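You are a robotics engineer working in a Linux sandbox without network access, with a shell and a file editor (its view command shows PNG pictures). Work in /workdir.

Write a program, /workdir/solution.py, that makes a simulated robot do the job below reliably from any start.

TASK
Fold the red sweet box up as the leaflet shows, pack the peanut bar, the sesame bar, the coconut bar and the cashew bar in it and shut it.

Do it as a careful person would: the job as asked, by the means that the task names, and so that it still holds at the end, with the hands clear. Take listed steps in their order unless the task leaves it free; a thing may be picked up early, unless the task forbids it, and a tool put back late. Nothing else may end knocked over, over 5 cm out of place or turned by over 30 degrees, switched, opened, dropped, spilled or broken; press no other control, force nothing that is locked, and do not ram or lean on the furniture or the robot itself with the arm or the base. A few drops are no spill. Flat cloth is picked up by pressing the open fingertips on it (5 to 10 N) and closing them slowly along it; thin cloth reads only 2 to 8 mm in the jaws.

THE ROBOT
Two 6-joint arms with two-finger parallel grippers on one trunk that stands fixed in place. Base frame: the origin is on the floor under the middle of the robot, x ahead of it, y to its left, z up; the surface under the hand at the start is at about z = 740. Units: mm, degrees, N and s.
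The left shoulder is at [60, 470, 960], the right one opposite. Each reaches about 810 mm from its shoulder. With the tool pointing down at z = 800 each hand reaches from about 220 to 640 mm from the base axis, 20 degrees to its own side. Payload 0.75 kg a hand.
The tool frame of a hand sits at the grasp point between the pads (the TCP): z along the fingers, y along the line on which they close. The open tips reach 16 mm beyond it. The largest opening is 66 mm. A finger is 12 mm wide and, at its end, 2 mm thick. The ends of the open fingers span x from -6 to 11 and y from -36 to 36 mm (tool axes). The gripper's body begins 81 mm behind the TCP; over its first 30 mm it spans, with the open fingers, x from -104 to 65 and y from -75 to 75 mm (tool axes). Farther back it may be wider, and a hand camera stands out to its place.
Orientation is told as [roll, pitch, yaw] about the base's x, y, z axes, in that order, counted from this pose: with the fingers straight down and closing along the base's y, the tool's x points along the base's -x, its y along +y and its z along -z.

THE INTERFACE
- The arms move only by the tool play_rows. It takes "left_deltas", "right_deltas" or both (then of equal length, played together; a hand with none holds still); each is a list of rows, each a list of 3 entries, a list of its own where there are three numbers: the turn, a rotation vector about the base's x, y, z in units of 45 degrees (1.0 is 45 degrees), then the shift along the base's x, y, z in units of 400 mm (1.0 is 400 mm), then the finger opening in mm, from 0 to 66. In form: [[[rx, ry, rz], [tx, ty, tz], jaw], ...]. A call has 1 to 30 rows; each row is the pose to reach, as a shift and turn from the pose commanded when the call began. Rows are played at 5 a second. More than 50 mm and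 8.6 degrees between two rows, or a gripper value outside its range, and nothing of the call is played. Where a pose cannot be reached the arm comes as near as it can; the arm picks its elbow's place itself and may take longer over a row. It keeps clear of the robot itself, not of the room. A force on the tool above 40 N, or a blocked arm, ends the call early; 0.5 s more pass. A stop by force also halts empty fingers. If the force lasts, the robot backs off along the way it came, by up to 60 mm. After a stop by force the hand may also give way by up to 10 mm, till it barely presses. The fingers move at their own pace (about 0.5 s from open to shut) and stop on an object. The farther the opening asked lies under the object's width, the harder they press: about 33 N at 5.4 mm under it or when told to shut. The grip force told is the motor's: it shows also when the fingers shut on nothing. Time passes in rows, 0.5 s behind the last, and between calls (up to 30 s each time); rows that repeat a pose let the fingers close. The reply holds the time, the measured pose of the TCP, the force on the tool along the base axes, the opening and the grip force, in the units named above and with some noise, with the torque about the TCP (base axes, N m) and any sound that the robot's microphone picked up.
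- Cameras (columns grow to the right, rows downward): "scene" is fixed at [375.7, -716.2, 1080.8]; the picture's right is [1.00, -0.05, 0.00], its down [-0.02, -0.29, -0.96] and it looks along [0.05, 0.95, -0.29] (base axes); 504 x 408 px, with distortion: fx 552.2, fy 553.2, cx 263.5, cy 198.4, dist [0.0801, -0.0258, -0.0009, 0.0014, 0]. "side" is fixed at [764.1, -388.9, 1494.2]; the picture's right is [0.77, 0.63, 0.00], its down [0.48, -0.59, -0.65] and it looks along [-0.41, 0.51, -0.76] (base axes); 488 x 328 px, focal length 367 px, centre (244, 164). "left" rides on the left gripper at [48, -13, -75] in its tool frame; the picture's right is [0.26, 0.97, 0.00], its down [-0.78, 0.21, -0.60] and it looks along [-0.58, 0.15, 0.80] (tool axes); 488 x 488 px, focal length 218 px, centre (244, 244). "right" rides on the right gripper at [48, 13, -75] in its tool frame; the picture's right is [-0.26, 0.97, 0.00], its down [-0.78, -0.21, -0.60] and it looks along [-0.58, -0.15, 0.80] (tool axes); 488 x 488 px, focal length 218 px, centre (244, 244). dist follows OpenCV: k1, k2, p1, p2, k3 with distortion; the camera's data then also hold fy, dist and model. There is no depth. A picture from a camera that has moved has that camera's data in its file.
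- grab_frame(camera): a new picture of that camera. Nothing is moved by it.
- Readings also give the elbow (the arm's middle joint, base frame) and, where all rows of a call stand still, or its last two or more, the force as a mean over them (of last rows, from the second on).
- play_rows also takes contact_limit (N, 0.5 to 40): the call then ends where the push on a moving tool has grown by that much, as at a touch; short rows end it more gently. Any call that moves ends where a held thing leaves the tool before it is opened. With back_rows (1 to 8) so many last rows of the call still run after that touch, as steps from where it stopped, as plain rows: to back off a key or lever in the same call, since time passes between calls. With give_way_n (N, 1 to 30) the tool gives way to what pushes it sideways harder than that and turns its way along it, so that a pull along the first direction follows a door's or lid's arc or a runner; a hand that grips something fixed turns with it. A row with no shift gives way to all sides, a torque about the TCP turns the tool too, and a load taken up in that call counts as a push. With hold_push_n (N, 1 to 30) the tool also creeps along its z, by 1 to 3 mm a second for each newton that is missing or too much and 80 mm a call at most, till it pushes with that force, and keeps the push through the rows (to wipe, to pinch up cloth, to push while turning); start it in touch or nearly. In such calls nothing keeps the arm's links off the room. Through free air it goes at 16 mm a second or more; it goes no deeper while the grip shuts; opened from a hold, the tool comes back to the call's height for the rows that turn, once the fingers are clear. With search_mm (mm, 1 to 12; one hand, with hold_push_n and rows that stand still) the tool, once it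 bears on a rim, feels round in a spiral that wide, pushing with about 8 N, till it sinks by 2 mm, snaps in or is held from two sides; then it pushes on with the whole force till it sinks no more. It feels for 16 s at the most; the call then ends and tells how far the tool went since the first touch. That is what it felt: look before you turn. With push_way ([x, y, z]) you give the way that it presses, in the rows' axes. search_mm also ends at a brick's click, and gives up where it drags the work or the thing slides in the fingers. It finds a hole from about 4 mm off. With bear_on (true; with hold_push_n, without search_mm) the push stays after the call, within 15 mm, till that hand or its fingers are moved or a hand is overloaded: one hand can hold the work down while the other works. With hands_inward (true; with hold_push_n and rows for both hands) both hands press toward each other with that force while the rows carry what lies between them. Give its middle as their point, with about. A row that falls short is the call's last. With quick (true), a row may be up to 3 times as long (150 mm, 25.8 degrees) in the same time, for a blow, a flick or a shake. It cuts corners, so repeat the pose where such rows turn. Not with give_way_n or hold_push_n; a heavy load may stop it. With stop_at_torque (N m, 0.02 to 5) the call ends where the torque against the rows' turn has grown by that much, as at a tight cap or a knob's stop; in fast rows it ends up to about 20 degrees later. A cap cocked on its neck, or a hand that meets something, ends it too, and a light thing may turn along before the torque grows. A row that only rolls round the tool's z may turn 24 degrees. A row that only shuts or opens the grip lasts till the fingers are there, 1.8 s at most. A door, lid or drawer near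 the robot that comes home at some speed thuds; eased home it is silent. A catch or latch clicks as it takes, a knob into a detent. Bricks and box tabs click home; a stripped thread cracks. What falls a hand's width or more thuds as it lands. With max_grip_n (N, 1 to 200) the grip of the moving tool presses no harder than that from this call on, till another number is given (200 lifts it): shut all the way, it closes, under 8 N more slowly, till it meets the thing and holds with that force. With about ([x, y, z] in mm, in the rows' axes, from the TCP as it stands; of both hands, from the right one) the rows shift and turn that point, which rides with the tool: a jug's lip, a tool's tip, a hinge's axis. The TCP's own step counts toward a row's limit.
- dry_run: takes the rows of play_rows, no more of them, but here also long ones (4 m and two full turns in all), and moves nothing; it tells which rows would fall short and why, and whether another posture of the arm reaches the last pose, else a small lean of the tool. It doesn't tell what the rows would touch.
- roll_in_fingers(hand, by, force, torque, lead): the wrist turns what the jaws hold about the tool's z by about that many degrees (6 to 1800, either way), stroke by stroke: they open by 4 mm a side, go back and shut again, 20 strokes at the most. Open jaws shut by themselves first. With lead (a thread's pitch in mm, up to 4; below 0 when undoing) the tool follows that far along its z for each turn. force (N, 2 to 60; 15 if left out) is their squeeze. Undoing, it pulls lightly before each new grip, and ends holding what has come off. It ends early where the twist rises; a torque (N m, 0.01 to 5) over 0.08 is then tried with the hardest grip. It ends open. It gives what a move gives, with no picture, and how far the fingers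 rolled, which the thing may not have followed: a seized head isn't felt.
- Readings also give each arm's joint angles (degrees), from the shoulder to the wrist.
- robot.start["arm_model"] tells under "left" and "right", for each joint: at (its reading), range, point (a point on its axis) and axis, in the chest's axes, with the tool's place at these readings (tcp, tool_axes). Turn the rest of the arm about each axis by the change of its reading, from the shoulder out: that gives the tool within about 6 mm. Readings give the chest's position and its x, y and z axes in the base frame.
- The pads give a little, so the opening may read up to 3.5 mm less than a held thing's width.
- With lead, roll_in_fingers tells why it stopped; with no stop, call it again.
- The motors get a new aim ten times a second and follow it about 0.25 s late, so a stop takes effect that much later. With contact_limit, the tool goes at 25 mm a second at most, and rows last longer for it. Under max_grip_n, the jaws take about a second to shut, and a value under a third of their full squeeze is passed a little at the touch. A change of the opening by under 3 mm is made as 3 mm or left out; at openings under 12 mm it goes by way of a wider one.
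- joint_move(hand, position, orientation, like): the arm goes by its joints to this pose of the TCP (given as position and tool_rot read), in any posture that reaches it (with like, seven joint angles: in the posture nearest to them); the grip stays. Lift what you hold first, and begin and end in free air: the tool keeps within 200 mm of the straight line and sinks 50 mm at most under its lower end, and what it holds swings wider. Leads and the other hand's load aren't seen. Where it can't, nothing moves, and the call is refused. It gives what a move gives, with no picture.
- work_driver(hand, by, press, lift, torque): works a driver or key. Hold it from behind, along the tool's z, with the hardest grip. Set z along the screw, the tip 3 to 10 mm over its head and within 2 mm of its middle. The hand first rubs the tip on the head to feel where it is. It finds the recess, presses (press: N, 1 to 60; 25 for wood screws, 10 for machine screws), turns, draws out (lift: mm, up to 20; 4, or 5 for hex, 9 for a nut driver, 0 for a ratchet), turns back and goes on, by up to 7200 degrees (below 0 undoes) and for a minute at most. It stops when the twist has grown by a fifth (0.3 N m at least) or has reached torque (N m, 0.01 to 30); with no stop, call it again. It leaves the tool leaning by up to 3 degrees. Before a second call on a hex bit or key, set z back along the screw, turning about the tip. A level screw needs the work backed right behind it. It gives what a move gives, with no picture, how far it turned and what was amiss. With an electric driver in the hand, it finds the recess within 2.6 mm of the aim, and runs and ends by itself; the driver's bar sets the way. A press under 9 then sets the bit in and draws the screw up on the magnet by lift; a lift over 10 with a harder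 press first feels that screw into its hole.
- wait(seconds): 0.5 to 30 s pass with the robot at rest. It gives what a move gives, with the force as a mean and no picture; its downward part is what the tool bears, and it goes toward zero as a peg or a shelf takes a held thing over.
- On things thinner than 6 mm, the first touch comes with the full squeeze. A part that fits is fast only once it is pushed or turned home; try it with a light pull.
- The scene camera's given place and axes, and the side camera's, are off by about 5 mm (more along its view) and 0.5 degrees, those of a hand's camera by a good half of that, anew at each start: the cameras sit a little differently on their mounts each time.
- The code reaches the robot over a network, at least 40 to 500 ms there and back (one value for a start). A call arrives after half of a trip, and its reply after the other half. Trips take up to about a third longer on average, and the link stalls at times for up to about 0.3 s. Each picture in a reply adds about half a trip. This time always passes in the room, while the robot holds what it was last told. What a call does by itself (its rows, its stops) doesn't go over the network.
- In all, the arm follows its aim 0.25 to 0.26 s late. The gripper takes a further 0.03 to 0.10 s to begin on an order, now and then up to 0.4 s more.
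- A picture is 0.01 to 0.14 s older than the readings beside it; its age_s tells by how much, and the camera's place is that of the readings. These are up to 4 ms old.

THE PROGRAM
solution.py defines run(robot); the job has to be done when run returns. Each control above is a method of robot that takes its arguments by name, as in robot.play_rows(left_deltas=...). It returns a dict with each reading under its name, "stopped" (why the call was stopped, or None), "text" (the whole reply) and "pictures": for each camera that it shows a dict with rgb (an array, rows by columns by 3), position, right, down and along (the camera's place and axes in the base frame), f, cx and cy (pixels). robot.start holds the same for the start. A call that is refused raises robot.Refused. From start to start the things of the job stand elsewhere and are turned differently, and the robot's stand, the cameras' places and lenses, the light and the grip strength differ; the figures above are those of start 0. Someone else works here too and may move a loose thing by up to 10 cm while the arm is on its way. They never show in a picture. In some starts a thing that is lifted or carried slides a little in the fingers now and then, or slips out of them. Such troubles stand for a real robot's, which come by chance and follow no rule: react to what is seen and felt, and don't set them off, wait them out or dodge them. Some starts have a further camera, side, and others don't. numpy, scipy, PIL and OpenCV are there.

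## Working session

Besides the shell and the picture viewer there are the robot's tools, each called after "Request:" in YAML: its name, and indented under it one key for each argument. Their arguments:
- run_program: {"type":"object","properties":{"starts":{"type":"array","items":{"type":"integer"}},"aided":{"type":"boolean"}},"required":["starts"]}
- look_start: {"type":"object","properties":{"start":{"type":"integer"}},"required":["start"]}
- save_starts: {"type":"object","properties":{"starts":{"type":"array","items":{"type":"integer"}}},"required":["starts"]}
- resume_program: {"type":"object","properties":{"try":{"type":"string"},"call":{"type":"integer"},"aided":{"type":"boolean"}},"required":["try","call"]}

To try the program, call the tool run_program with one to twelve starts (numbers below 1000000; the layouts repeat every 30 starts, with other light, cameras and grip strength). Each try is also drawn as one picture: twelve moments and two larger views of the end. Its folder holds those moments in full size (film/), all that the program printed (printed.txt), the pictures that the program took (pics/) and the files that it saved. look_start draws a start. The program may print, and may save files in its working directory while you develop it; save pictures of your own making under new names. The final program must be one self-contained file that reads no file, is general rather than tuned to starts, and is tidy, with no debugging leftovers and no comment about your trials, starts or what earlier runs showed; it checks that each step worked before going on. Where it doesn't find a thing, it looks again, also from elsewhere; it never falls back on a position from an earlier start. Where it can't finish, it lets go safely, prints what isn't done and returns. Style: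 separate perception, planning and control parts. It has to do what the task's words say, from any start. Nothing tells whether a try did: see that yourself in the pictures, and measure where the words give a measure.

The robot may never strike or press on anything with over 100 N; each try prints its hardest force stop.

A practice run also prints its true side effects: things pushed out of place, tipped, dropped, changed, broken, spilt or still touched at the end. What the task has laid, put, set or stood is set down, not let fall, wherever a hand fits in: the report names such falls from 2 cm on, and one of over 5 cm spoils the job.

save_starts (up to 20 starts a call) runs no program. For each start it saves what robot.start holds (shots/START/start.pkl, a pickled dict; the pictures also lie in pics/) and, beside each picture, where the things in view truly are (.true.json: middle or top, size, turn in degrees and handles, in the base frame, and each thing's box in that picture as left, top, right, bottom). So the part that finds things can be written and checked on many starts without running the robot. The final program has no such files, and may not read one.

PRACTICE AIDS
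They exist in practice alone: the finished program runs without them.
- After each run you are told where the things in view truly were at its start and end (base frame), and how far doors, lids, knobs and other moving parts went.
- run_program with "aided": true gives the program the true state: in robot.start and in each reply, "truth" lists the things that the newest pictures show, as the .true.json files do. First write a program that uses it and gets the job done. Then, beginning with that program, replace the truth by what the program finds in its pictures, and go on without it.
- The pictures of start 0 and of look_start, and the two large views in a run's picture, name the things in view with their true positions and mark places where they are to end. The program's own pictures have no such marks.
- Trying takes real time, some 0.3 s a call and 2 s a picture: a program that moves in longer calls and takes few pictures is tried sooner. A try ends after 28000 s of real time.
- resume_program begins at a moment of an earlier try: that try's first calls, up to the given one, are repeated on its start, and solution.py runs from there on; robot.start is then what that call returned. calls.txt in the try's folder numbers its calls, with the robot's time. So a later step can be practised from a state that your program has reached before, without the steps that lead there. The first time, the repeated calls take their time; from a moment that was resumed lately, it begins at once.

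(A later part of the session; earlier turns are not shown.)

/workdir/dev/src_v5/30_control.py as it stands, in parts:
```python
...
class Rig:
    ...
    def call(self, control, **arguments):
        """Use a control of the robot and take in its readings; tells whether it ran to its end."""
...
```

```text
truly, parts that move: red sweet box left front ear turns from 90 (shut) to 0 (open) degrees: -0 at the start, -31.1 to 135.7 on the way, 89.5 at the end; red sweet box left side turns from 90 (shut) to 0 (open) degrees: -0 at the start, -0 to 147.2 on the way, 89.3 at the end; red sweet box right side turns from 90 (shut) to 0 (open) degrees: -0 at the start, -0 to 146.2 on the way, 89.3 at the end; red sweet box right front ear turns from 90 (shut) to 0 (open) degrees: -0 at the start, -27.9 to 135.3 on the way, 89.5 at the end; red sweet box right back ear turns from 90 (shut) to 0 (open) degrees: 0 at the start, -27.9 to 136 on the way, 89.3 at the end; red sweet box left back ear turns from 90 (shut) to 0 (open) degrees: 0 at the start, -31.1 to 136.1 on the way, 89.3 at the end; red sweet box front wall turns from 90 (shut) to 0 (open) degrees: -0.1 at the start, -0.1 to 90.7 on the way, 89.2 at the end; red sweet box wall top turns from 90 (shut) to 0 (open) degrees: 0 at the start, 0 to 93.8 on the way, 89.7 at the end

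start 60: the program ran to its end; ended at 1589 s after 765 calls; force stops 1, the hardest at 49 N; side effects: none; picture: runs/058_start60/film.png
truly, at the start (base frame, mm): red sweet box middle [389.0, 110.0, 742.0], turned -70.0 degrees; peanut bar middle [467.0, 295.0, 750.0], turned -4.0 degrees; red sweet box inside top [391.0, 110.0, 743.0], turned -70.0 degrees; sesame bar middle [582.0, 400.0, 748.0], turned -69.0 degrees; coconut bar middle [348.0, -155.0, 748.0], turned 168.0 degrees; cashew bar middle [483.0, -179.0, 748.0], turned -119.0 degrees; red sweet box right front ear middle [352.0, -34.0, 741.0], turned to 0.0 degrees (shut 90.0, open 0.0); red sweet box right side middle [432.0, -5.0, 741.0], turned to 0.0 degrees (shut 90.0, open 0.0); red sweet box wall top middle [289.0, 72.0, 742.0], turned to 0.0 degrees (shut 90.0, open 0.0); red sweet box inner wall middle [267.0, 64.0, 742.0], turned to 0.0 degrees (shut 90.0, open 0.0); red sweet box front wall middle [311.0, 81.0, 742.0], turned to -0.0 degrees (shut 90.0, open 0.0); red sweet box left side middle [347.0, 224.0, 742.0], turned to -0.0 degrees (shut 90.0, open 0.0); red sweet box right back ear middle [509.0, 24.0, 741.0], turned to 0.0 degrees (shut 90.0, open 0.0); red sweet box left back ear middle [424.0, 252.0, 742.0], turned to 0.0 degrees (shut 90.0, open 0.0); red sweet box left front ear middle [267.0, 194.0, 742.0], turned to -0.0 degrees (shut 90.0, open 0.0); red sweet box back wall middle [467.0, 138.0, 742.0], turned to 0.0 degrees (shut 90.0, open 0.0)
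truly, at the end (base frame, mm): red sweet box middle [334.0, -12.0, 741.0], turned -7.0 degrees; peanut bar middle [400.0, -13.0, 751.0], turned 84.0 degrees; red sweet box inside top [334.0, -10.0, 743.0], turned -7.0 degrees; sesame bar middle [261.0, -2.0, 751.0], turned -101.0 degrees; coconut bar middle [365.0, -14.0, 751.0], turned 83.0 degrees; cashew bar middle [314.0, -8.0, 751.0], turned -97.0 degrees; red sweet box wall top middle [327.0, -71.0, 783.0], turned to 89.1 degrees (shut 90.0, open 0.0); red sweet box front wall middle [327.0, -74.0, 762.0], turned to 89.2 degrees (shut 90.0, open 0.0); red sweet box back wall middle [342.0, 51.0, 762.0], turned to 88.5 degrees (shut 90.0, open 0.0); red sweet box inner wall middle [328.0, -67.0, 763.0], turned to 89.9 degrees (shut 90.0, open 0.0); red sweet box lid flap middle [328.0, -63.0, 763.0], turned to 86.7 degrees (shut 90.0, open 0.0); red sweet box right front ear middle [403.0, -80.0, 762.0], turned to 89.5 degrees (shut 90.0, open 0.0); red sweet box left back ear middle [264.0, 56.0, 762.0], turned to 89.4 degrees (shut 90.0, open 0.0); red sweet box left front ear middle [252.0, -62.0, 762.0], turned to 89.5 degrees (shut 90.0, open 0.0); red sweet box right back ear middle [419.0, 38.0, 762.0], turned to 89.4 degrees (shut 90.0, open 0.0); red sweet box lid middle [335.0, -6.0, 781.0], turned to 93.1 degrees (shut 90.0, open 0.0)
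truly, parts that move: red sweet box right front ear turns from 90 (shut) to 0 (open) degrees: 0 at the start, -29.4 to 136 on the way, 89.5 at the end; red sweet box right side turns from 90 (shut) to 0 (open) degrees: 0 at the start, 0 to 146.9 on the way, 89.2 at the end; red sweet box wall top turns from 90 (shut) to 0 (open) degrees: 0 at the start, 0 to 94.8 on the way, 89.1 at the end; red sweet box inner wall turns from 90 (shut) to 0 (open) degrees: 0 at the start, 0 to 127.5 on the way, 89.9 at the end; red sweet box front wall turns from 90 (shut) to 0 (open) degrees: -0 at the start, -0.1 to 90.8 on the way, 89.2 at the end; red sweet box left side turns from 90 (shut) to 0 (open) degrees: -0 at the start, -0 to 147.5 on the way, 89.6 at the end; red sweet box right back ear turns from 90 (shut) to 0 (open) degrees: 0 at the start, -29.4 to 134.9 on the way, 89.4 at the end; red sweet box left back ear turns from 90 (shut) to 0 (open) degrees: 0 at the start, -32.1 to 135.2 on the way, 89.4 at the end

start 61: the program ran to its end; ended at 1524 s after 685 calls; force stops 0; side effects: none; picture: runs/058_start61/film.png
truly, at the start (base frame, mm): red sweet box middle [365.0, 93.0, 741.0], turned -101.0 degrees; peanut bar middle [340.0, 356.0, 748.0], turned 173.0 degrees; red sweet box inside top [367.0, 93.0, 743.0], turned -101.0 degrees; sesame bar middle [462.0, 325.0, 748.0], turned -95.0 degrees; coconut bar middle [343.0, -158.0, 748.0], turned -91.0 degrees; cashew bar middle [431.0, -179.0, 748.0], turned -107.0 degrees; red sweet box right side middle [342.0, -27.0, 741.0], turned to 0.0 degrees (shut 90.0, open 0.0); red sweet box right back ear middle [423.0, -42.0, 741.0], turned to 0.0 degrees (shut 90.0, open 0.0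); red sweet box right front ear middle [259.0, -10.0, 741.0], turned to -0.0 degrees (shut 90.0, open 0.0); red sweet box back wall middle [447.0, 77.0, 741.0], turned to -0.0 degrees (shut 90.0, open 0.0); red sweet box front wall middle [284.0, 109.0, 741.0], turned to -0.0 degrees (shut 90.0, open 0.0); red sweet box right lid wing middle [505.0, -48.0, 741.0], turned to 0.0 degrees (shut 90.0, open 0.0); red sweet box wall top middle [260.0, 114.0, 741.0], turned to -0.0 degrees (shut 90.0, open 0.0); red sweet box left side middle [389.0, 213.0, 741.0], turned to 0.0 degrees (shut 90.0, open 0.0); red sweet box inner wall middle [237.0, 118.0, 741.0], turned to 0.0 degrees (shut 90.0, open 0.0); red sweet box left front ear middle [305.0, 229.0, 741.0], turned to -0.0 degrees (shut 90.0, open 0.0)
truly, at the end (base frame, mm): red sweet box middle [336.0, -4.0, 741.0], turned -5.0 degrees; peanut bar middle [404.0, -3.0, 751.0], turned 88.0 degrees; red sweet box inside top [336.0, -2.0, 743.0], turned -5.0 degrees; sesame bar middle [273.0, 5.0, 751.0], turned -94.0 degrees; coconut bar middle [363.0, -1.0, 751.0], turned -92.0 degrees; cashew bar middle [317.0, 3.0, 751.0], turned -95.0 degrees; red sweet box wall top middle [331.0, -63.0, 783.0], turned to 87.8 degrees (shut 90.0, open 0.0); red sweet box front wall middle [330.0, -66.0, 762.0], turned to 89.3 degrees (shut 90.0, open 0.0); red sweet box back wall middle [341.0, 60.0, 762.0], turned to 87.1 degrees (shut 90.0, open 0.0); red sweet box inner wall middle [331.0, -59.0, 763.0], turned to 91.2 degrees (shut 90.0, open 0.0); red sweet box lid flap middle [331.0, -55.0, 763.0], turned to 84.8 degrees (shut 90.0, open 0.0); red sweet box left back ear middle [263.0, 62.0, 762.0], turned to 89.3 degrees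 (shut 90.0, open 0.0); red sweet box right front ear middle [406.0, -69.0, 762.0], turned to 89.5 degrees (shut 90.0, open 0.0); red sweet box left front ear middle [255.0, -56.0, 762.0], turned to 89.5 degrees (shut 90.0, open 0.0); red sweet box right back ear middle [419.0, 49.0, 762.0], turned to 89.3 degrees (shut 90.0, open 0.0); red sweet box lid middle [336.0, 3.0, 781.0], turned to 94.6 degrees (shut 90.0, open 0.0)
truly, parts that move: red sweet box right side turns from 90 (shut) to 0 (open) degrees: 0 at the start, 0 to 146.2 on the way, 89.3 at the end; red sweet box right back ear turns from 90 (shut) to 0 (open) degrees: 0 at the start, -27.9 to 134.9 on the way, 89.3 at the end; red sweet box right front ear turns from 90 (shut) to 0 (open) degrees: -0 at the start, -27.9 to 135.7 on the way, 89.5 at the end; red sweet box back wall turns from 90 (shut) to 0 (open) degrees: -0 at the start, -0.2 to 90.7 on the way, 87.1 at the end; red sweet box front wall turns from 90 (shut) to 0 (open) degrees: -0 at the start, -0.1 to 90.7 on the way, 89.3 at the end; red sweet box right lid wing turns from 90 (shut) to 0 (open) degrees: 0 at the start, 0 to 161.7 on the way, 95 at the end; red sweet box wall top turns from 90 (shut) to 0 (open) degrees: -0 at the start, -0 to 95 on the way, 87.8 at the end; red sweet box left side turns from 90 (shut) to 0 (open) degrees: 0 at the start, 0 to 151.4 on the way, 90.1 at the end

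start 64: the program ran to its end; ended at 1639 s after 724 calls; force stops 0; side effects: none; picture: runs/058_start64/film.png
truly, at the start (base frame, mm): red sweet box middle [355.0, 31.0, 742.0], turned -52.0 degrees; peanut bar middle [275.0, 224.0, 748.0], turned -10.0 degrees; red sweet box inside top [357.0, 32.0, 743.0], turned -52.0 degrees; sesame bar middle [330.0, 362.0, 748.0], turned -143.0 degrees; coconut bar middle [242.0, -190.0, 748.0], turned 16.0 degrees; cashew bar middle [519.0, -247.0, 748.0], turned -169.0 degrees; red sweet box left back ear middle [344.0, 178.0, 742.0], turned to 0.0 degrees (shut 90.0, open 0.0); red sweet box left side middle [279.0, 127.0, 742.0], turned to -0.0 degrees (shut 90.0, open 0.0); red sweet box left lid wing middle [414.0, 220.0, 742.0], turned to 0.0 degrees (shut 90.0, open 0.0); red sweet box back wall middle [421.0, 83.0, 742.0], turned to -0.0 degrees (shut 90.0, open 0.0); red sweet box left front ear middle [213.0, 74.0, 742.0], turned to -0.0 degrees (shut 90.0, open 0.0); red sweet box wall top middle [271.0, -36.0, 742.0], turned to 0.0 degrees (shut 90.0, open 0.0); red sweet box inner wall middle [253.0, -50.0, 742.0], turned to 0.0 degrees (shut 90.0, open 0.0); red sweet box front wall middle [290.0, -21.0, 742.0], turned to -0.0 degrees (shut 90.0, open 0.0); red sweet box lid middle [482.0, 131.0, 742.0], turned to 0.0 degrees (shut 90.0, open 0.0); red sweet box right front ear middle [365.0, -117.0, 742.0], turned to -0.0 degrees (shut 90.0, open 0.0)
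truly, at the end (base frame, mm): red sweet box middle [337.0, 0.0, 741.0], turned -4.0 degrees; peanut bar middle [405.0, -2.0, 751.0], turned 91.0 degrees; red sweet box inside top [337.0, 2.0, 743.0], turned -4.0 degrees; sesame bar middle [273.0, 10.0, 751.0], turned 86.0 degrees; coconut bar middle [362.0, -1.0, 751.0], turned -93.0 degrees; cashew bar middle [317.0, 4.0, 751.0], turned -94.0 degrees; red sweet box wall top middle [333.0, -60.0, 783.0], turned to 89.2 degrees (shut 90.0, open 0.0); red sweet box front wall middle [332.0, -63.0, 762.0], turned to 89.3 degrees (shut 90.0, open 0.0); red sweet box back wall middle [342.0, 63.0, 762.0], turned to 87.1 degrees (shut 90.0, open 0.0); red sweet box inner wall middle [333.0, -56.0, 763.0], turned to 89.8 degrees (shut 90.0, open 0.0); red sweet box lid flap middle [333.0, -51.0, 763.0], turned to 84.8 degrees (shut 90.0, open 0.0); red sweet box left back ear middle [264.0, 65.0, 762.0], turned to 89.3 degrees (shut 90.0, open 0.0); red sweet box left front ear middle [257.0, -54.0, 762.0], turned to 89.5 degrees (shut 90.0, open 0.0); red sweet box lid middle [337.0, 7.0, 781.0], turned to 94.7 degrees (shut 90.0, open 0.0); red sweet box left lid wing middle [242.0, 12.0, 766.0], turned to 94.5 degrees (shut 90.0, open 0.0); red sweet box left side middle [236.0, 7.0, 762.0], turned to 90.3 degrees (shut 90.0, open 0.0)
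truly, parts that move: red sweet box left back ear turns from 90 (shut) to 0 (open) degrees: 0 at the start, -27.8 to 135.1 on the way, 89.3 at the end; red sweet box left side turns from 90 (shut) to 0 (open) degrees: -0 at the start, -0 to 145.9 on the way, 90.3 at the end; red sweet box left lid wing turns from 90 (shut) to 0 (open) degrees: 0 at the start, 0 to 165.7 on the way, 94.5 at the end; red sweet box back wall turns from 90 (shut) to 0 (open) degrees: -0 at the start, -0.3 to 90.7 on the way, 87.1 at the end; red sweet box left front ear turns from 90 (shut) to 0 (open) degrees: -0 at the start, -27.8 to 135.8 on the way, 89.5 at the end; red sweet box wall top turns from 90 (shut) to 0 (open) degrees: 0 at the start, 0 to 93.9 on the way, 89.2 at the end; red sweet box inner wall turns from 90 (shut) to 0 (open) degrees: 0 at the start, 0 to 129 on the way, 89.8 at the end; red sweet box front wall turns from 90 (shut) to 0 (open) degrees: -0 at the start, -0.1 to 90.7 on the way, 89.3 at the end

start 68: the program ran to its end; ended at 1609 s after 708 calls; force stops 0; side effects: none; picture: runs/058_start68/film.png
truly, at the start (base frame, mm): red sweet box middle [413.0, 86.0, 742.0], turned -157.0 degrees; peanut bar middle [277.0, 374.0, 748.0], turned -94.0 degrees; red sweet box inside top [414.0, 85.0, 743.0], turned -157.0 degrees; sesame bar middle [458.0, 350.0, 748.0], turned 40.0 degrees; coconut bar middle [417.0, -222.0, 748.0], turned 44.0 degrees; cashew bar middle [270.0, -119.0, 748.0], turned -73.0 degrees; red sweet box inner wall middle [362.0, 206.0, 742.0], turned to 0.0 degrees (shut 90.0, open 0.0); red sweet box wall top middle [371.0, 185.0, 742.0], turned to 0.0 degrees (shut 90.0, open 0.0); red sweet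 box front wall middle [380.0, 163.0, 742.0], turned to -0.0 degrees (shut 90.0, open 0.0); red sweet box left front ear middle [492.0, 212.0, 742.0], turned to -0.0 degrees (shut 90.0, open 0.0); red sweet box right front ear middle [268.0, 117.0, 742.0], turned to -0.0 degrees (shut 90.0, open 0.0); red sweet box left side middle [525.0, 134.0, 742.0], turned to -0.0 degrees (shut 90.0, open 0.0); red sweet box right side middle [301.0, 39.0, 742.0], turned to -0.0 degrees (shut 90.0, open 0.0); red sweet box back wall middle [446.0, 10.0, 742.0], turned to -0.0 degrees (shut 90.0, open 0.0); red sweet box right back ear middle [333.0, -37.0, 742.0], turned to 0.0 degrees (shut 90.0, open 0.0); red sweet box left back ear middle [557.0, 58.0, 742.0], turned to 0.0 degrees (shut 90.0, open 0.0)
truly, at the end (base frame, mm): red sweet box middle [344.0, -1.0, 741.0], turned -7.0 degrees; peanut bar middle [410.0, -12.0, 751.0], turned 86.0 degrees; red sweet box inside top [344.0, 1.0, 743.0], turned -7.0 degrees; sesame bar middle [276.0, 8.0, 751.0], turned 83.0 degrees; coconut bar middle [368.0, -2.0, 751.0], turned 83.0 degrees; cashew bar middle [323.0, 2.0, 751.0], turned -98.0 degrees; red sweet box wall top middle [337.0, -60.0, 783.0], turned to 88.7 degrees (shut 90.0, open 0.0); red sweet box front wall middle [337.0, -63.0, 762.0], turned to 89.2 degrees (shut 90.0, open 0.0); red sweet box back wall middle [351.0, 63.0, 762.0], turned to 87.2 degrees (shut 90.0, open 0.0); red sweet box inner wall middle [337.0, -56.0, 763.0], turned to 90.4 degrees (shut 90.0, open 0.0); red sweet box left back ear middle [273.0, 68.0, 762.0], turned to 89.3 degrees (shut 90.0, open 0.0); red sweet box lid flap middle [338.0, -51.0, 762.0], turned to 84.7 degrees (shut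 90.0, open 0.0); red sweet box right front ear middle [412.0, -68.0, 762.0], turned to 89.5 degrees (shut 90.0, open 0.0); red sweet box left front ear middle [261.0, -51.0, 762.0], turned to 89.5 degrees (shut 90.0, open 0.0); red sweet box right back ear middle [428.0, 50.0, 762.0], turned to 89.3 degrees (shut 90.0, open 0.0); red sweet box lid middle [345.0, 6.0, 781.0], turned to 94.8 degrees (shut 90.0, open 0.0)
truly, parts that move: red sweet box inner wall turns from 90 (shut) to 0 (open) degrees: 0 at the start, 0 to 128.2 on the way, 90.4 at the end; red sweet box wall top turns from 90 (shut) to 0 (open) degrees: 0 at the start, 0 to 93.9 on the way, 88.7 at the end; red sweet box front wall turns from 90 (shut) to 0 (open) degrees: -0 at the start, -0.1 to 90.7 on the way, 89.2 at the end; red sweet box left front ear turns from 90 (shut) to 0 (open) degrees: -0 at the start, -36.2 to 135.7 on the way, 89.5 at the end; red sweet box right front ear turns from 90 (shut) to 0 (open) degrees: -0 at the start, -27.1 to 135.8 on the way, 89.5 at the end; red sweet box left side turns from 90 (shut) to 0 (open) degrees: -0 at the start, -0 to 148.4 on the way, 89.4 at the end; red sweet box right side turns from 90 (shut) to 0 (open) degrees: -0 at the start, -0 to 145.7 on the way, 89.4 at the end; red sweet box back wall turns from 90 (shut) to 0 (open) degrees: -0 at the start, -0.4 to 90.7 on the way, 87.2 at the end

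start 69: the program ran to its end; ended at 1659 s after 738 calls; force stops 1, the hardest at 40 N; side effects: none; picture: runs/058_start69/film.png
truly, at the start (base frame, mm): red sweet box middle [366.0, 148.0, 741.0], turned -127.0 degrees; peanut bar middle [487.0, 382.0, 748.0], turned 98.0 degrees; red sweet box inside top [367.0, 147.0, 743.0], turned -127.0 degrees; sesame bar middle [329.0, 418.0, 748.0], turned -82.0 degrees; coconut bar middle [301.0, -80.0, 748.0], turned 129.0 degrees; cashew bar middle [527.0, -116.0, 748.0], turned 160.0 degrees; red sweet box right back ear middle [358.0, 1.0, 741.0], turned to 0.0 degrees (shut 90.0, open 0.0); red sweet box right lid wing middle [429.0, -40.0, 741.0], turned to 0.0 degrees (shut 90.0, open 0.0); red sweet box right side middle [292.0, 50.0, 741.0], turned to 0.0 degrees (shut 90.0, open 0.0); red sweet box back wall middle [432.0, 98.0, 741.0], turned to -0.0 degrees (shut 90.0, open 0.0); red sweet box left front ear middle [371.0, 296.0, 741.0], turned to -0.0 degrees (shut 90.0, open 0.0); red sweet box lid middle [494.0, 51.0, 741.0], turned to -0.0 degrees (shut 90.0, open 0.0); red sweet box right front ear middle [224.0, 102.0, 741.0], turned to -0.0 degrees (shut 90.0, open 0.0); red sweet box lid flap middle [553.0, 6.0, 741.0], turned to 0.0 degrees (shut 90.0, open 0.0); red sweet box left side middle [439.0, 245.0, 741.0], turned to 0.0 degrees (shut 90.0, open 0.0); red sweet box inner wall middle [261.0, 226.0, 741.0], turned to 0.0 degrees (shut 90.0, open 0.0)
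truly, at the end (base frame, mm): red sweet box middle [344.0, -5.0, 741.0], turned -8.0 degrees; peanut bar middle [409.0, -9.0, 751.0], turned 84.0 degrees; red sweet box inside top [344.0, -3.0, 743.0], turned -8.0 degrees; sesame bar middle [274.0, 12.0, 751.0], turned -106.0 degrees; coconut bar middle [372.0, -6.0, 751.0], turned 88.0 degrees; cashew bar middle [323.0, -2.0, 751.0], turned -98.0 degrees; red sweet box wall top middle [336.0, -64.0, 783.0], turned to 90.3 degrees (shut 90.0, open 0.0); red sweet box front wall middle [335.0, -67.0, 762.0], turned to 89.3 degrees (shut 90.0, open 0.0); red sweet box back wall middle [352.0, 58.0, 762.0], turned to 87.0 degrees (shut 90.0, open 0.0); red sweet box inner wall middle [336.0, -60.0, 762.0], turned to 88.7 degrees (shut 90.0, open 0.0); red sweet box left back ear middle [274.0, 65.0, 762.0], turned to 89.3 degrees (shut 90.0, open 0.0); red sweet box lid flap middle [337.0, -56.0, 764.0], turned to 85.2 degrees (shut 90.0, open 0.0); red sweet box right front ear middle [411.0, -74.0, 762.0], turned to 89.5 degrees (shut 90.0, open 0.0); red sweet box left front ear middle [260.0, -53.0, 762.0], turned to 89.5 degrees (shut 90.0, open 0.0); red sweet box right back ear middle [429.0, 44.0, 762.0], turned to 89.3 degrees (shut 90.0, open 0.0); red sweet box lid middle [345.0, 2.0, 781.0], turned to 94.2 degrees (shut 90.0, open 0.0)
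truly, parts that move: red sweet box right back ear turns from 90 (shut) to 0 (open) degrees: 0 at the start, -39.1 to 135.6 on the way, 89.3 at the end; red sweet box right lid wing turns from 90 (shut) to 0 (open) degrees: 0 at the start, -0.6 to 167 on the way, 93.7 at the end; red sweet box right side turns from 90 (shut) to 0 (open) degrees: 0 at the start, 0 to 149.1 on the way, 89.3 at the end; red sweet box back wall turns from 90 (shut) to 0 (open) degrees: -0 at the start, -0.3 to 90.7 on the way, 87 at the end; red sweet box left front ear turns from 90 (shut) to 0 (open) degrees: -0 at the start, -41.5 to 139.9 on the way, 89.5 at the end; red sweet box lid turns from 90 (shut) to 0 (open) degrees: -0 at the start, -0 to 94.2 on the way, 94.2 at the end; red sweet box right front ear turns from 90 (shut) to 0 (open) degrees: -0 at the start, -39.1 to 135.5 on the way, 89.5 at the end; red sweet box lid flap turns from 90 (shut) to 0 (open) degrees: 0 at the start, -12.2 to 110.9 on the way, 85.2 at the end

start 72: the program ran to its end; ended at 1439 s after 680 calls; force stops 1, the hardest at 40 N; side effects: none; picture: runs/058_start72/film.png
truly, at the start (base frame, mm): red sweet box middle [353.0, 50.0, 741.0], turned -106.0 degrees; peanut bar middle [467.0, 269.0, 748.0], turned -23.0 degrees; red sweet box inside top [355.0, 50.0, 743.0], turned -106.0 degrees; sesame bar middle [563.0, 250.0, 748.0], turned 79.0 degrees; coconut bar middle [259.0, -171.0, 748.0], turned -124.0 degrees; cashew bar middle [601.0, -224.0, 748.0], turned -32.0 degrees; red sweet box left front ear middle [305.0, 191.0, 741.0], turned to -0.0 degrees (shut 90.0, open 0.0); red sweet box front wall middle [273.0, 73.0, 741.0], turned to -0.0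 degrees (shut 90.0, open 0.0); red sweet box left side middle [387.0, 168.0, 741.0], turned to 0.0 degrees (shut 90.0, open 0.0); red sweet box right side middle [319.0, -67.0, 741.0], turned to 0.0 degrees (shut 90.0, open 0.0); red sweet box wall top middle [250.0, 80.0, 741.0], turned to -0.0 degrees (shut 90.0, open 0.0); red sweet box right front ear middle [238.0, -43.0, 741.0], turned to -0.0 degrees (shut 90.0, open 0.0); red sweet box inner wall middle [228.0, 86.0, 741.0], turned to -0.0 degrees (shut 90.0, open 0.0); red sweet box right back ear middle [398.0, -90.0, 741.0], turned to 0.0 degrees (shut 90.0, open 0.0); red sweet box left back ear middle [466.0, 144.0, 741.0], turned to 0.0 degrees (shut 90.0, open 0.0); red sweet box back wall middle [433.0, 27.0, 741.0], turned to -0.0 degrees (shut 90.0, open 0.0)
truly, at the end (base frame, mm): red sweet box middle [339.0, 2.0, 741.0], turned -7.0 degrees; peanut bar middle [407.0, -5.0, 751.0], turned -94.0 degrees; red sweet box inside top [339.0, 3.0, 743.0], turned -7.0 degrees; sesame bar middle [272.0, 15.0, 751.0], turned 78.0 degrees; coconut bar middle [366.0, 0.0, 751.0], turned 86.0 degrees; cashew bar middle [320.0, 6.0, 751.0], turned 83.0 degrees; red sweet box wall top middle [332.0, -57.0, 783.0], turned to 88.4 degrees (shut 90.0, open 0.0); red sweet box back wall middle [347.0, 65.0, 762.0], turned to 87.0 degrees (shut 90.0, open 0.0); red sweet box front wall middle [332.0, -61.0, 762.0], turned to 89.2 degrees (shut 90.0, open 0.0); red sweet box left back ear middle [268.0, 70.0, 762.0], turned to 89.3 degrees (shut 90.0, open 0.0); red sweet box inner wall middle [333.0, -54.0, 763.0], turned to 90.6 degrees (shut 90.0, open 0.0); red sweet box lid flap middle [333.0, -49.0, 764.0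], turned to 85.1 degrees (shut 90.0, open 0.0); red sweet box right front ear middle [408.0, -66.0, 762.0], turned to 89.5 degrees (shut 90.0, open 0.0); red sweet box left front ear middle [257.0, -49.0, 762.0], turned to 89.5 degrees (shut 90.0, open 0.0); red sweet box right back ear middle [424.0, 52.0, 762.0], turned to 89.3 degrees (shut 90.0, open 0.0); red sweet box lid middle [340.0, 9.0, 781.0], turned to 94.3 degrees (shut 90.0, open 0.0)
truly, parts that move: red sweet box left front ear turns from 90 (shut) to 0 (open) degrees: -0 at the start, -51.1 to 136 on the way, 89.5 at the end; red sweet box front wall turns from 90 (shut) to 0 (open) degrees: -0 at the start, -0.1 to 90.8 on the way, 89.2 at the end; red sweet box left side turns from 90 (shut) to 0 (open) degrees: 0 at the start, 0 to 152.2 on the way, 89.8 at the end; red sweet box right side turns from 90 (shut) to 0 (open) degrees: 0 at the start, 0 to 146.1 on the way, 89.2 at the end; red sweet box wall top turns from 90 (shut) to 0 (open) degrees: -0 at the start, -0 to 94.1 on the way, 88.4 at the end; red sweet box right front ear turns from 90 (shut) to 0 (open) degrees: -0 at the start, -27.9 to 136.2 on the way, 89.5 at the end; red sweet box inner wall turns from 90 (shut) to 0 (open) degrees: -0 at the start, -0 to 132.5 on the way, 90.6 at the end; red sweet box right back ear turns from 90 (shut) to 0 (open) degrees: 0 at the start, -27.9 to 135.5 on the way, 89.3 at the end

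start 75: the program ran to its end; ended at 1521 s after 685 calls; force stops 0; side effects: none; picture: runs/058_start75/film.png
truly, at the start (base frame, mm): red sweet box middle [316.0, 74.0, 742.0], turned -78.0 degrees; peanut bar middle [336.0, 349.0, 748.0], turned -173.0 degrees; red sweet box inside top [317.0, 74.0, 743.0], turned -78.0 degrees; sesame bar middle [290.0, 230.0, 750.0], turned 8.0 degrees; coconut bar middle [234.0, -204.0, 748.0], turned -90.0 degrees; cashew bar middle [518.0, -223.0, 748.0], turned 142.0 degrees; red sweet box right side middle [341.0, -46.0, 742.0], turned to 0.0 degrees (shut 90.0, open 0.0); red sweet box right front ear middle [258.0, -63.0, 742.0], turned to -0.0 degrees (shut 90.0, open 0.0); red sweet box right back ear middle [422.0, -28.0, 741.0], turned to 0.0 degrees (shut 90.0, open 0.0); red sweet box front wall middle [234.0, 57.0, 742.0], turned to -0.0 degrees (shut 90.0, open 0.0); red sweet box right lid wing middle [499.0, -1.0, 741.0], turned to 0.0 degrees (shut 90.0, open 0.0); red sweet box back wall middle [397.0, 91.0, 741.0], turned to 0.0 degrees (shut 90.0, open 0.0); red sweet box wall top middle [211.0, 52.0, 742.0], turned to -0.0 degrees (shut 90.0, open 0.0); red sweet box inner wall middle [188.0, 47.0, 742.0], turned to -0.0 degrees (shut 90.0, open 0.0); red sweet box left back ear middle [371.0, 210.0, 742.0], turned to 0.0 degrees (shut 90.0, open 0.0); red sweet box left side middle [290.0, 193.0, 741.0], turned to -0.0 degrees (shut 90.0, open 0.0)
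truly, at the end (base frame, mm): red sweet box middle [337.0, 3.0, 741.0], turned -7.0 degrees; peanut bar middle [404.0, -5.0, 751.0], turned -97.0 degrees; red sweet box inside top [338.0, 5.0, 743.0], turned -7.0 degrees; sesame bar middle [270.0, 12.0, 751.0], turned -96.0 degrees; coconut bar middle [364.0, 9.0, 751.0], turned -97.0 degrees; cashew bar middle [316.0, 7.0, 751.0], turned 83.0 degrees; red sweet box wall top middle [330.0, -56.0, 783.0], turned to 89.1 degrees (shut 90.0, open 0.0); red sweet box front wall middle [330.0, -59.0, 762.0], turned to 89.2 degrees (shut 90.0, open 0.0); red sweet box inner wall middle [331.0, -52.0, 763.0], turned to 89.9 degrees (shut 90.0, open 0.0); red sweet box lid flap middle [331.0, -48.0, 765.0], turned to 85.7 degrees (shut 90.0, open 0.0); red sweet box back wall middle [345.0, 66.0, 762.0], turned to 86.9 degrees (shut 90.0, open 0.0); red sweet box right front ear middle [406.0, -65.0, 762.0], turned to 89.5 degrees (shut 90.0, open 0.0); red sweet box left back ear middle [267.0, 71.0, 762.0], turned to 89.3 degrees (shut 90.0, open 0.0); red sweet box left front ear middle [255.0, -47.0, 762.0], turned to 89.5 degrees (shut 90.0, open 0.0); red sweet box right back ear middle [422.0, 53.0, 762.0], turned to 89.3 degrees (shut 90.0, open 0.0); red sweet box lid middle [338.0, 10.0, 782.0], turned to 93.6 degrees (shut 90.0, open 0.0)
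truly, parts that move: red sweet box right side turns from 90 (shut) to 0 (open) degrees: 0 at the start, 0 to 146.7 on the way, 89.1 at the end; red sweet box right front ear turns from 90 (shut) to 0 (open) degrees: -0 at the start, -28.8 to 136 on the way, 89.5 at the end; red sweet box right back ear turns from 90 (shut) to 0 (open) degrees: 0 at the start, -28.8 to 136.2 on the way, 89.3 at the end; red sweet box front wall turns from 90 (shut) to 0 (open) degrees: -0 at the start, -0.1 to 90.7 on the way, 89.2 at the end; red sweet box right lid wing turns from 90 (shut) to 0 (open) degrees: 0 at the start, 0 to 161 on the way, 91.6 at the end; red sweet box back wall turns from 90 (shut) to 0 (open) degrees: 0 at the start, -0.3 to 90.7 on the way, 86.9 at the end; red sweet box wall top turns from 90 (shut) to 0 (open) degrees: -0 at the start, -0 to 95.1 on the way, 89.1 at the end; red sweet box inner wall turns from 90 (shut) to 0 (open) degrees: -0 at the start, -0 to 129 on the way, 89.9 at the end

start 77: the program ran to its end; ended at 1758 s after 761 calls; force stops 1, the hardest at 53 N; side effects: none; picture: runs/058_start77/film.png
truly, at the start (base frame, mm): red sweet box middle [400.0, -85.0, 742.0], turned -66.0 degrees; peanut bar middle [541.0, 119.0, 751.0], turned -174.0 degrees; red sweet box inside top [401.0, -84.0, 743.0], turned -66.0 degrees; sesame bar middle [338.0, 170.0, 748.0], turned -6.0 degrees; coconut bar middle [338.0, -301.0, 748.0], turned 26.0 degrees; cashew bar middle [452.0, -342.0, 748.0], turned -92.0 degrees; red sweet box right front ear middle [373.0, -231.0, 741.0], turned to 0.0 degrees (shut 90.0, open 0.0); red sweet box right side middle [450.0, -196.0, 742.0], turned to 0.0 degrees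 (shut 90.0, open 0.0); red sweet box right back ear middle [525.0, -162.0, 742.0], turned to 0.0 degrees (shut 90.0, open 0.0); red sweet box left front ear middle [272.0, -9.0, 742.0], turned to 0.0 degrees (shut 90.0, open 0.0); red sweet box front wall middle [324.0, -119.0, 741.0], turned to 0.0 degrees (shut 90.0, open 0.0); red sweet box left side middle [349.0, 26.0, 742.0], turned to -0.0 degrees (shut 90.0, open 0.0); red sweet box wall top middle [302.0, -129.0, 741.0], turned to 0.0 degrees (shut 90.0, open 0.0); red sweet box inner wall middle [281.0, -139.0, 741.0], turned to 0.0 degrees (shut 90.0, open 0.0); red sweet box left back ear middle [425.0, 60.0, 742.0], turned to 0.0 degrees (shut 90.0, open 0.0); red sweet box back wall middle [476.0, -50.0, 742.0], turned to 0.0 degrees (shut 90.0, open 0.0)
truly, at the end (base frame, mm): red sweet box middle [341.0, -5.0, 741.0], turned -173.0 degrees; peanut bar middle [406.0, 8.0, 751.0], turned 100.0 degrees; red sweet box inside top [341.0, -7.0, 743.0], turned -173.0 degrees; sesame bar middle [276.0, -13.0, 751.0], turned -83.0 degrees; coconut bar middle [373.0, -3.0, 751.0], turned -79.0 degrees; cashew bar middle [322.0, -8.0, 751.0], turned -83.0 degrees; red sweet box wall top middle [334.0, 54.0, 783.0], turned to 89.6 degrees (shut 90.0, open 0.0); red sweet box front wall middle [333.0, 57.0, 762.0], turned to 89.2 degrees (shut 90.0, open 0.0); red sweet box back wall middle [349.0, -69.0, 762.0], turned to 87.0 degrees (shut 90.0, open 0.0); red sweet box right back ear middle [271.0, -74.0, 762.0], turned to 89.3 degrees (shut 90.0, open 0.0); red sweet box inner wall middle [334.0, 50.0, 762.0], turned to 89.4 degrees (shut 90.0, open 0.0); red sweet box lid flap middle [335.0, 45.0, 763.0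], turned to 85.1 degrees (shut 90.0, open 0.0); red sweet box left front ear middle [409.0, 63.0, 762.0], turned to 89.5 degrees (shut 90.0, open 0.0); white dumpling middle [370.0, 362.0, 759.0], turned -51.0 degrees; red sweet box right front ear middle [258.0, 44.0, 762.0], turned to 89.5 degrees (shut 90.0, open 0.0); red sweet box left back ear middle [426.0, -55.0, 762.0], turned to 89.3 degrees (shut 90.0, open 0.0)
truly, parts that move: red sweet box right front ear turns from 90 (shut) to 0 (open) degrees: 0 at the start, -27.8 to 135.7 on the way, 89.5 at the end; red sweet box right side turns from 90 (shut) to 0 (open) degrees: 0 at the start, 0 to 145.9 on the way, 89.3 at the end; red sweet box right back ear turns from 90 (shut) to 0 (open) degrees: 0 at the start, -27.8 to 135.6 on the way, 89.3 at the end; red sweet box left front ear turns from 90 (shut) to 0 (open) degrees: 0 at the start, -29.7 to 136 on the way, 89.5 at the end; red sweet box front wall turns from 90 (shut) to 0 (open) degrees: 0 at the start, -0.1 to 90.8 on the way, 89.2 at the end; red sweet box left side turns from 90 (shut) to 0 (open) degrees: -0 at the start, -0 to 146.9 on the way, 89.3 at the end; red sweet box wall top turns from 90 (shut) to 0 (open) degrees: 0 at the start, 0 to 94.6 on the way, 89.6 at the end; red sweet box inner wall turns from 90 (shut) to 0 (open) degrees: 0 at the start, 0 to 127.9 on the way, 89.4 at the end

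start 82: the program ran to its end; ended at 1348 s after 677 calls; force stops 0; side effects: none; picture: runs/058_start82/film.png
truly, at the start (base frame, mm): red sweet box middle [367.0, -60.0, 741.0], turned -74.0 degrees; peanut bar middle [573.0, 139.0, 748.0], turned 95.0 degrees; red sweet box inside top [368.0, -60.0, 743.0], turned -74.0 degrees; sesame bar middle [425.0, 207.0, 748.0], turned -116.0 degrees; coconut bar middle [319.0, -379.0, 748.0], turned 85.0 degrees; cashew bar middle [394.0, -279.0, 748.0], turned -164.0 degrees; red sweet box left side middle [332.0, 57.0, 741.0], turned to 0.0 degrees (shut 90.0, open 0.0); red sweet box left back ear middle [411.0, 80.0, 741.0], turned to 0.0 degrees (shut 90.0, open 0.0); red sweet box left front ear middle [251.0, 33.0, 741.0], turned to -0.0 degrees (shut 90.0, open 0.0); red sweet box back wall middle [447.0, -37.0, 741.0], turned to -0.0 degrees (shut 90.0, open 0.0); red sweet box left lid wing middle [492.0, 94.0, 741.0], turned to 0.0 degrees (shut 90.0, open 0.0); red sweet box front wall middle [287.0, -84.0, 741.0], turned to -0.0 degrees (shut 90.0, open 0.0); red sweet box wall top middle [264.0, -91.0, 741.0], turned to -0.0 degrees (shut 90.0, open 0.0); red sweet box right side middle [401.0, -177.0, 741.0], turned to 0.0 degrees (shut 90.0, open 0.0); red sweet box right front ear middle [320.0, -201.0, 741.0], turned to -0.0 degrees (shut 90.0, open 0.0); red sweet box lid middle [521.0, -15.0, 741.0], turned to -0.0 degrees (shut 90.0, open 0.0)
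truly, at the end (base frame, mm): red sweet box middle [350.0, -3.0, 741.0], turned -173.0 degrees; peanut bar middle [418.0, 8.0, 751.0], turned 103.0 degrees; red sweet box inside top [350.0, -5.0, 743.0], turned -173.0 degrees; sesame bar middle [283.0, -10.0, 751.0], turned -87.0 degrees; coconut bar middle [376.0, -2.0, 751.0], turned -83.0 degrees; cashew bar middle [331.0, -12.0, 751.0], turned -83.0 degrees; red sweet box lid flap middle [369.0, -165.0, 870.0], turned to 60.6 degrees (shut 90.0, open 0.0); red sweet box lid middle [365.0, -134.0, 812.0], turned to 8.7 degrees (shut 90.0, open 0.0); red sweet box right lid wing middle [269.0, -135.0, 823.0], turned to 94.1 degrees (shut 90.0, open 0.0); red sweet box wall top middle [343.0, 56.0, 783.0], turned to 88.3 degrees (shut 90.0, open 0.0); red sweet box front wall middle [342.0, 59.0, 762.0], turned to 89.3 degrees (shut 90.0, open 0.0); red sweet box left lid wing middle [458.0, -113.0, 823.0], turned to 97.9 degrees (shut 90.0, open 0.0); red sweet box inner wall middle [343.0, 52.0, 763.0], turned to 90.7 degrees (shut 90.0, open 0.0); white dumpling middle [320.0, 362.0, 759.0], turned -51.0 degrees; red sweet box left front ear middle [418.0, 65.0, 762.0], turned to 89.5 degrees (shut 90.0, open 0.0); white dumpling middle [378.0, 364.0, 759.0], turned 52.0 degrees
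truly, parts that move: red sweet box left side turns from 90 (shut) to 0 (open) degrees: 0 at the start, 0 to 150.4 on the way, 88.9 at the end; red sweet box left back ear turns from 90 (shut) to 0 (open) degrees: 0 at the start, -44.2 to 135.4 on the way, 84.3 at the end; red sweet box left front ear turns from 90 (shut) to 0 (open) degrees: -0 at the start, -44.3 to 135.8 on the way, 89.5 at the end; red sweet box back wall turns from 90 (shut) to 0 (open) degrees: -0 at the start, -0.2 to 87.9 on the way, 40.5 at the end; red sweet box left lid wing turns from 90 (shut) to 0 (open) degrees: 0 at the start, -0.1 to 166.4 on the way, 97.9 at the end; red sweet box front wall turns from 90 (shut) to 0 (open) degrees: -0 at the start, -0.1 to 90.7 on the way, 89.3 at the end; red sweet box wall top turns from 90 (shut) to 0 (open) degrees: -0 at the start, -0 to 94 on the way, 88.3 at the end; red sweet box right side turns from 90 (shut) to 0 (open) degrees: 0 at the start, 0 to 146.6 on the way, 90 at the end
```

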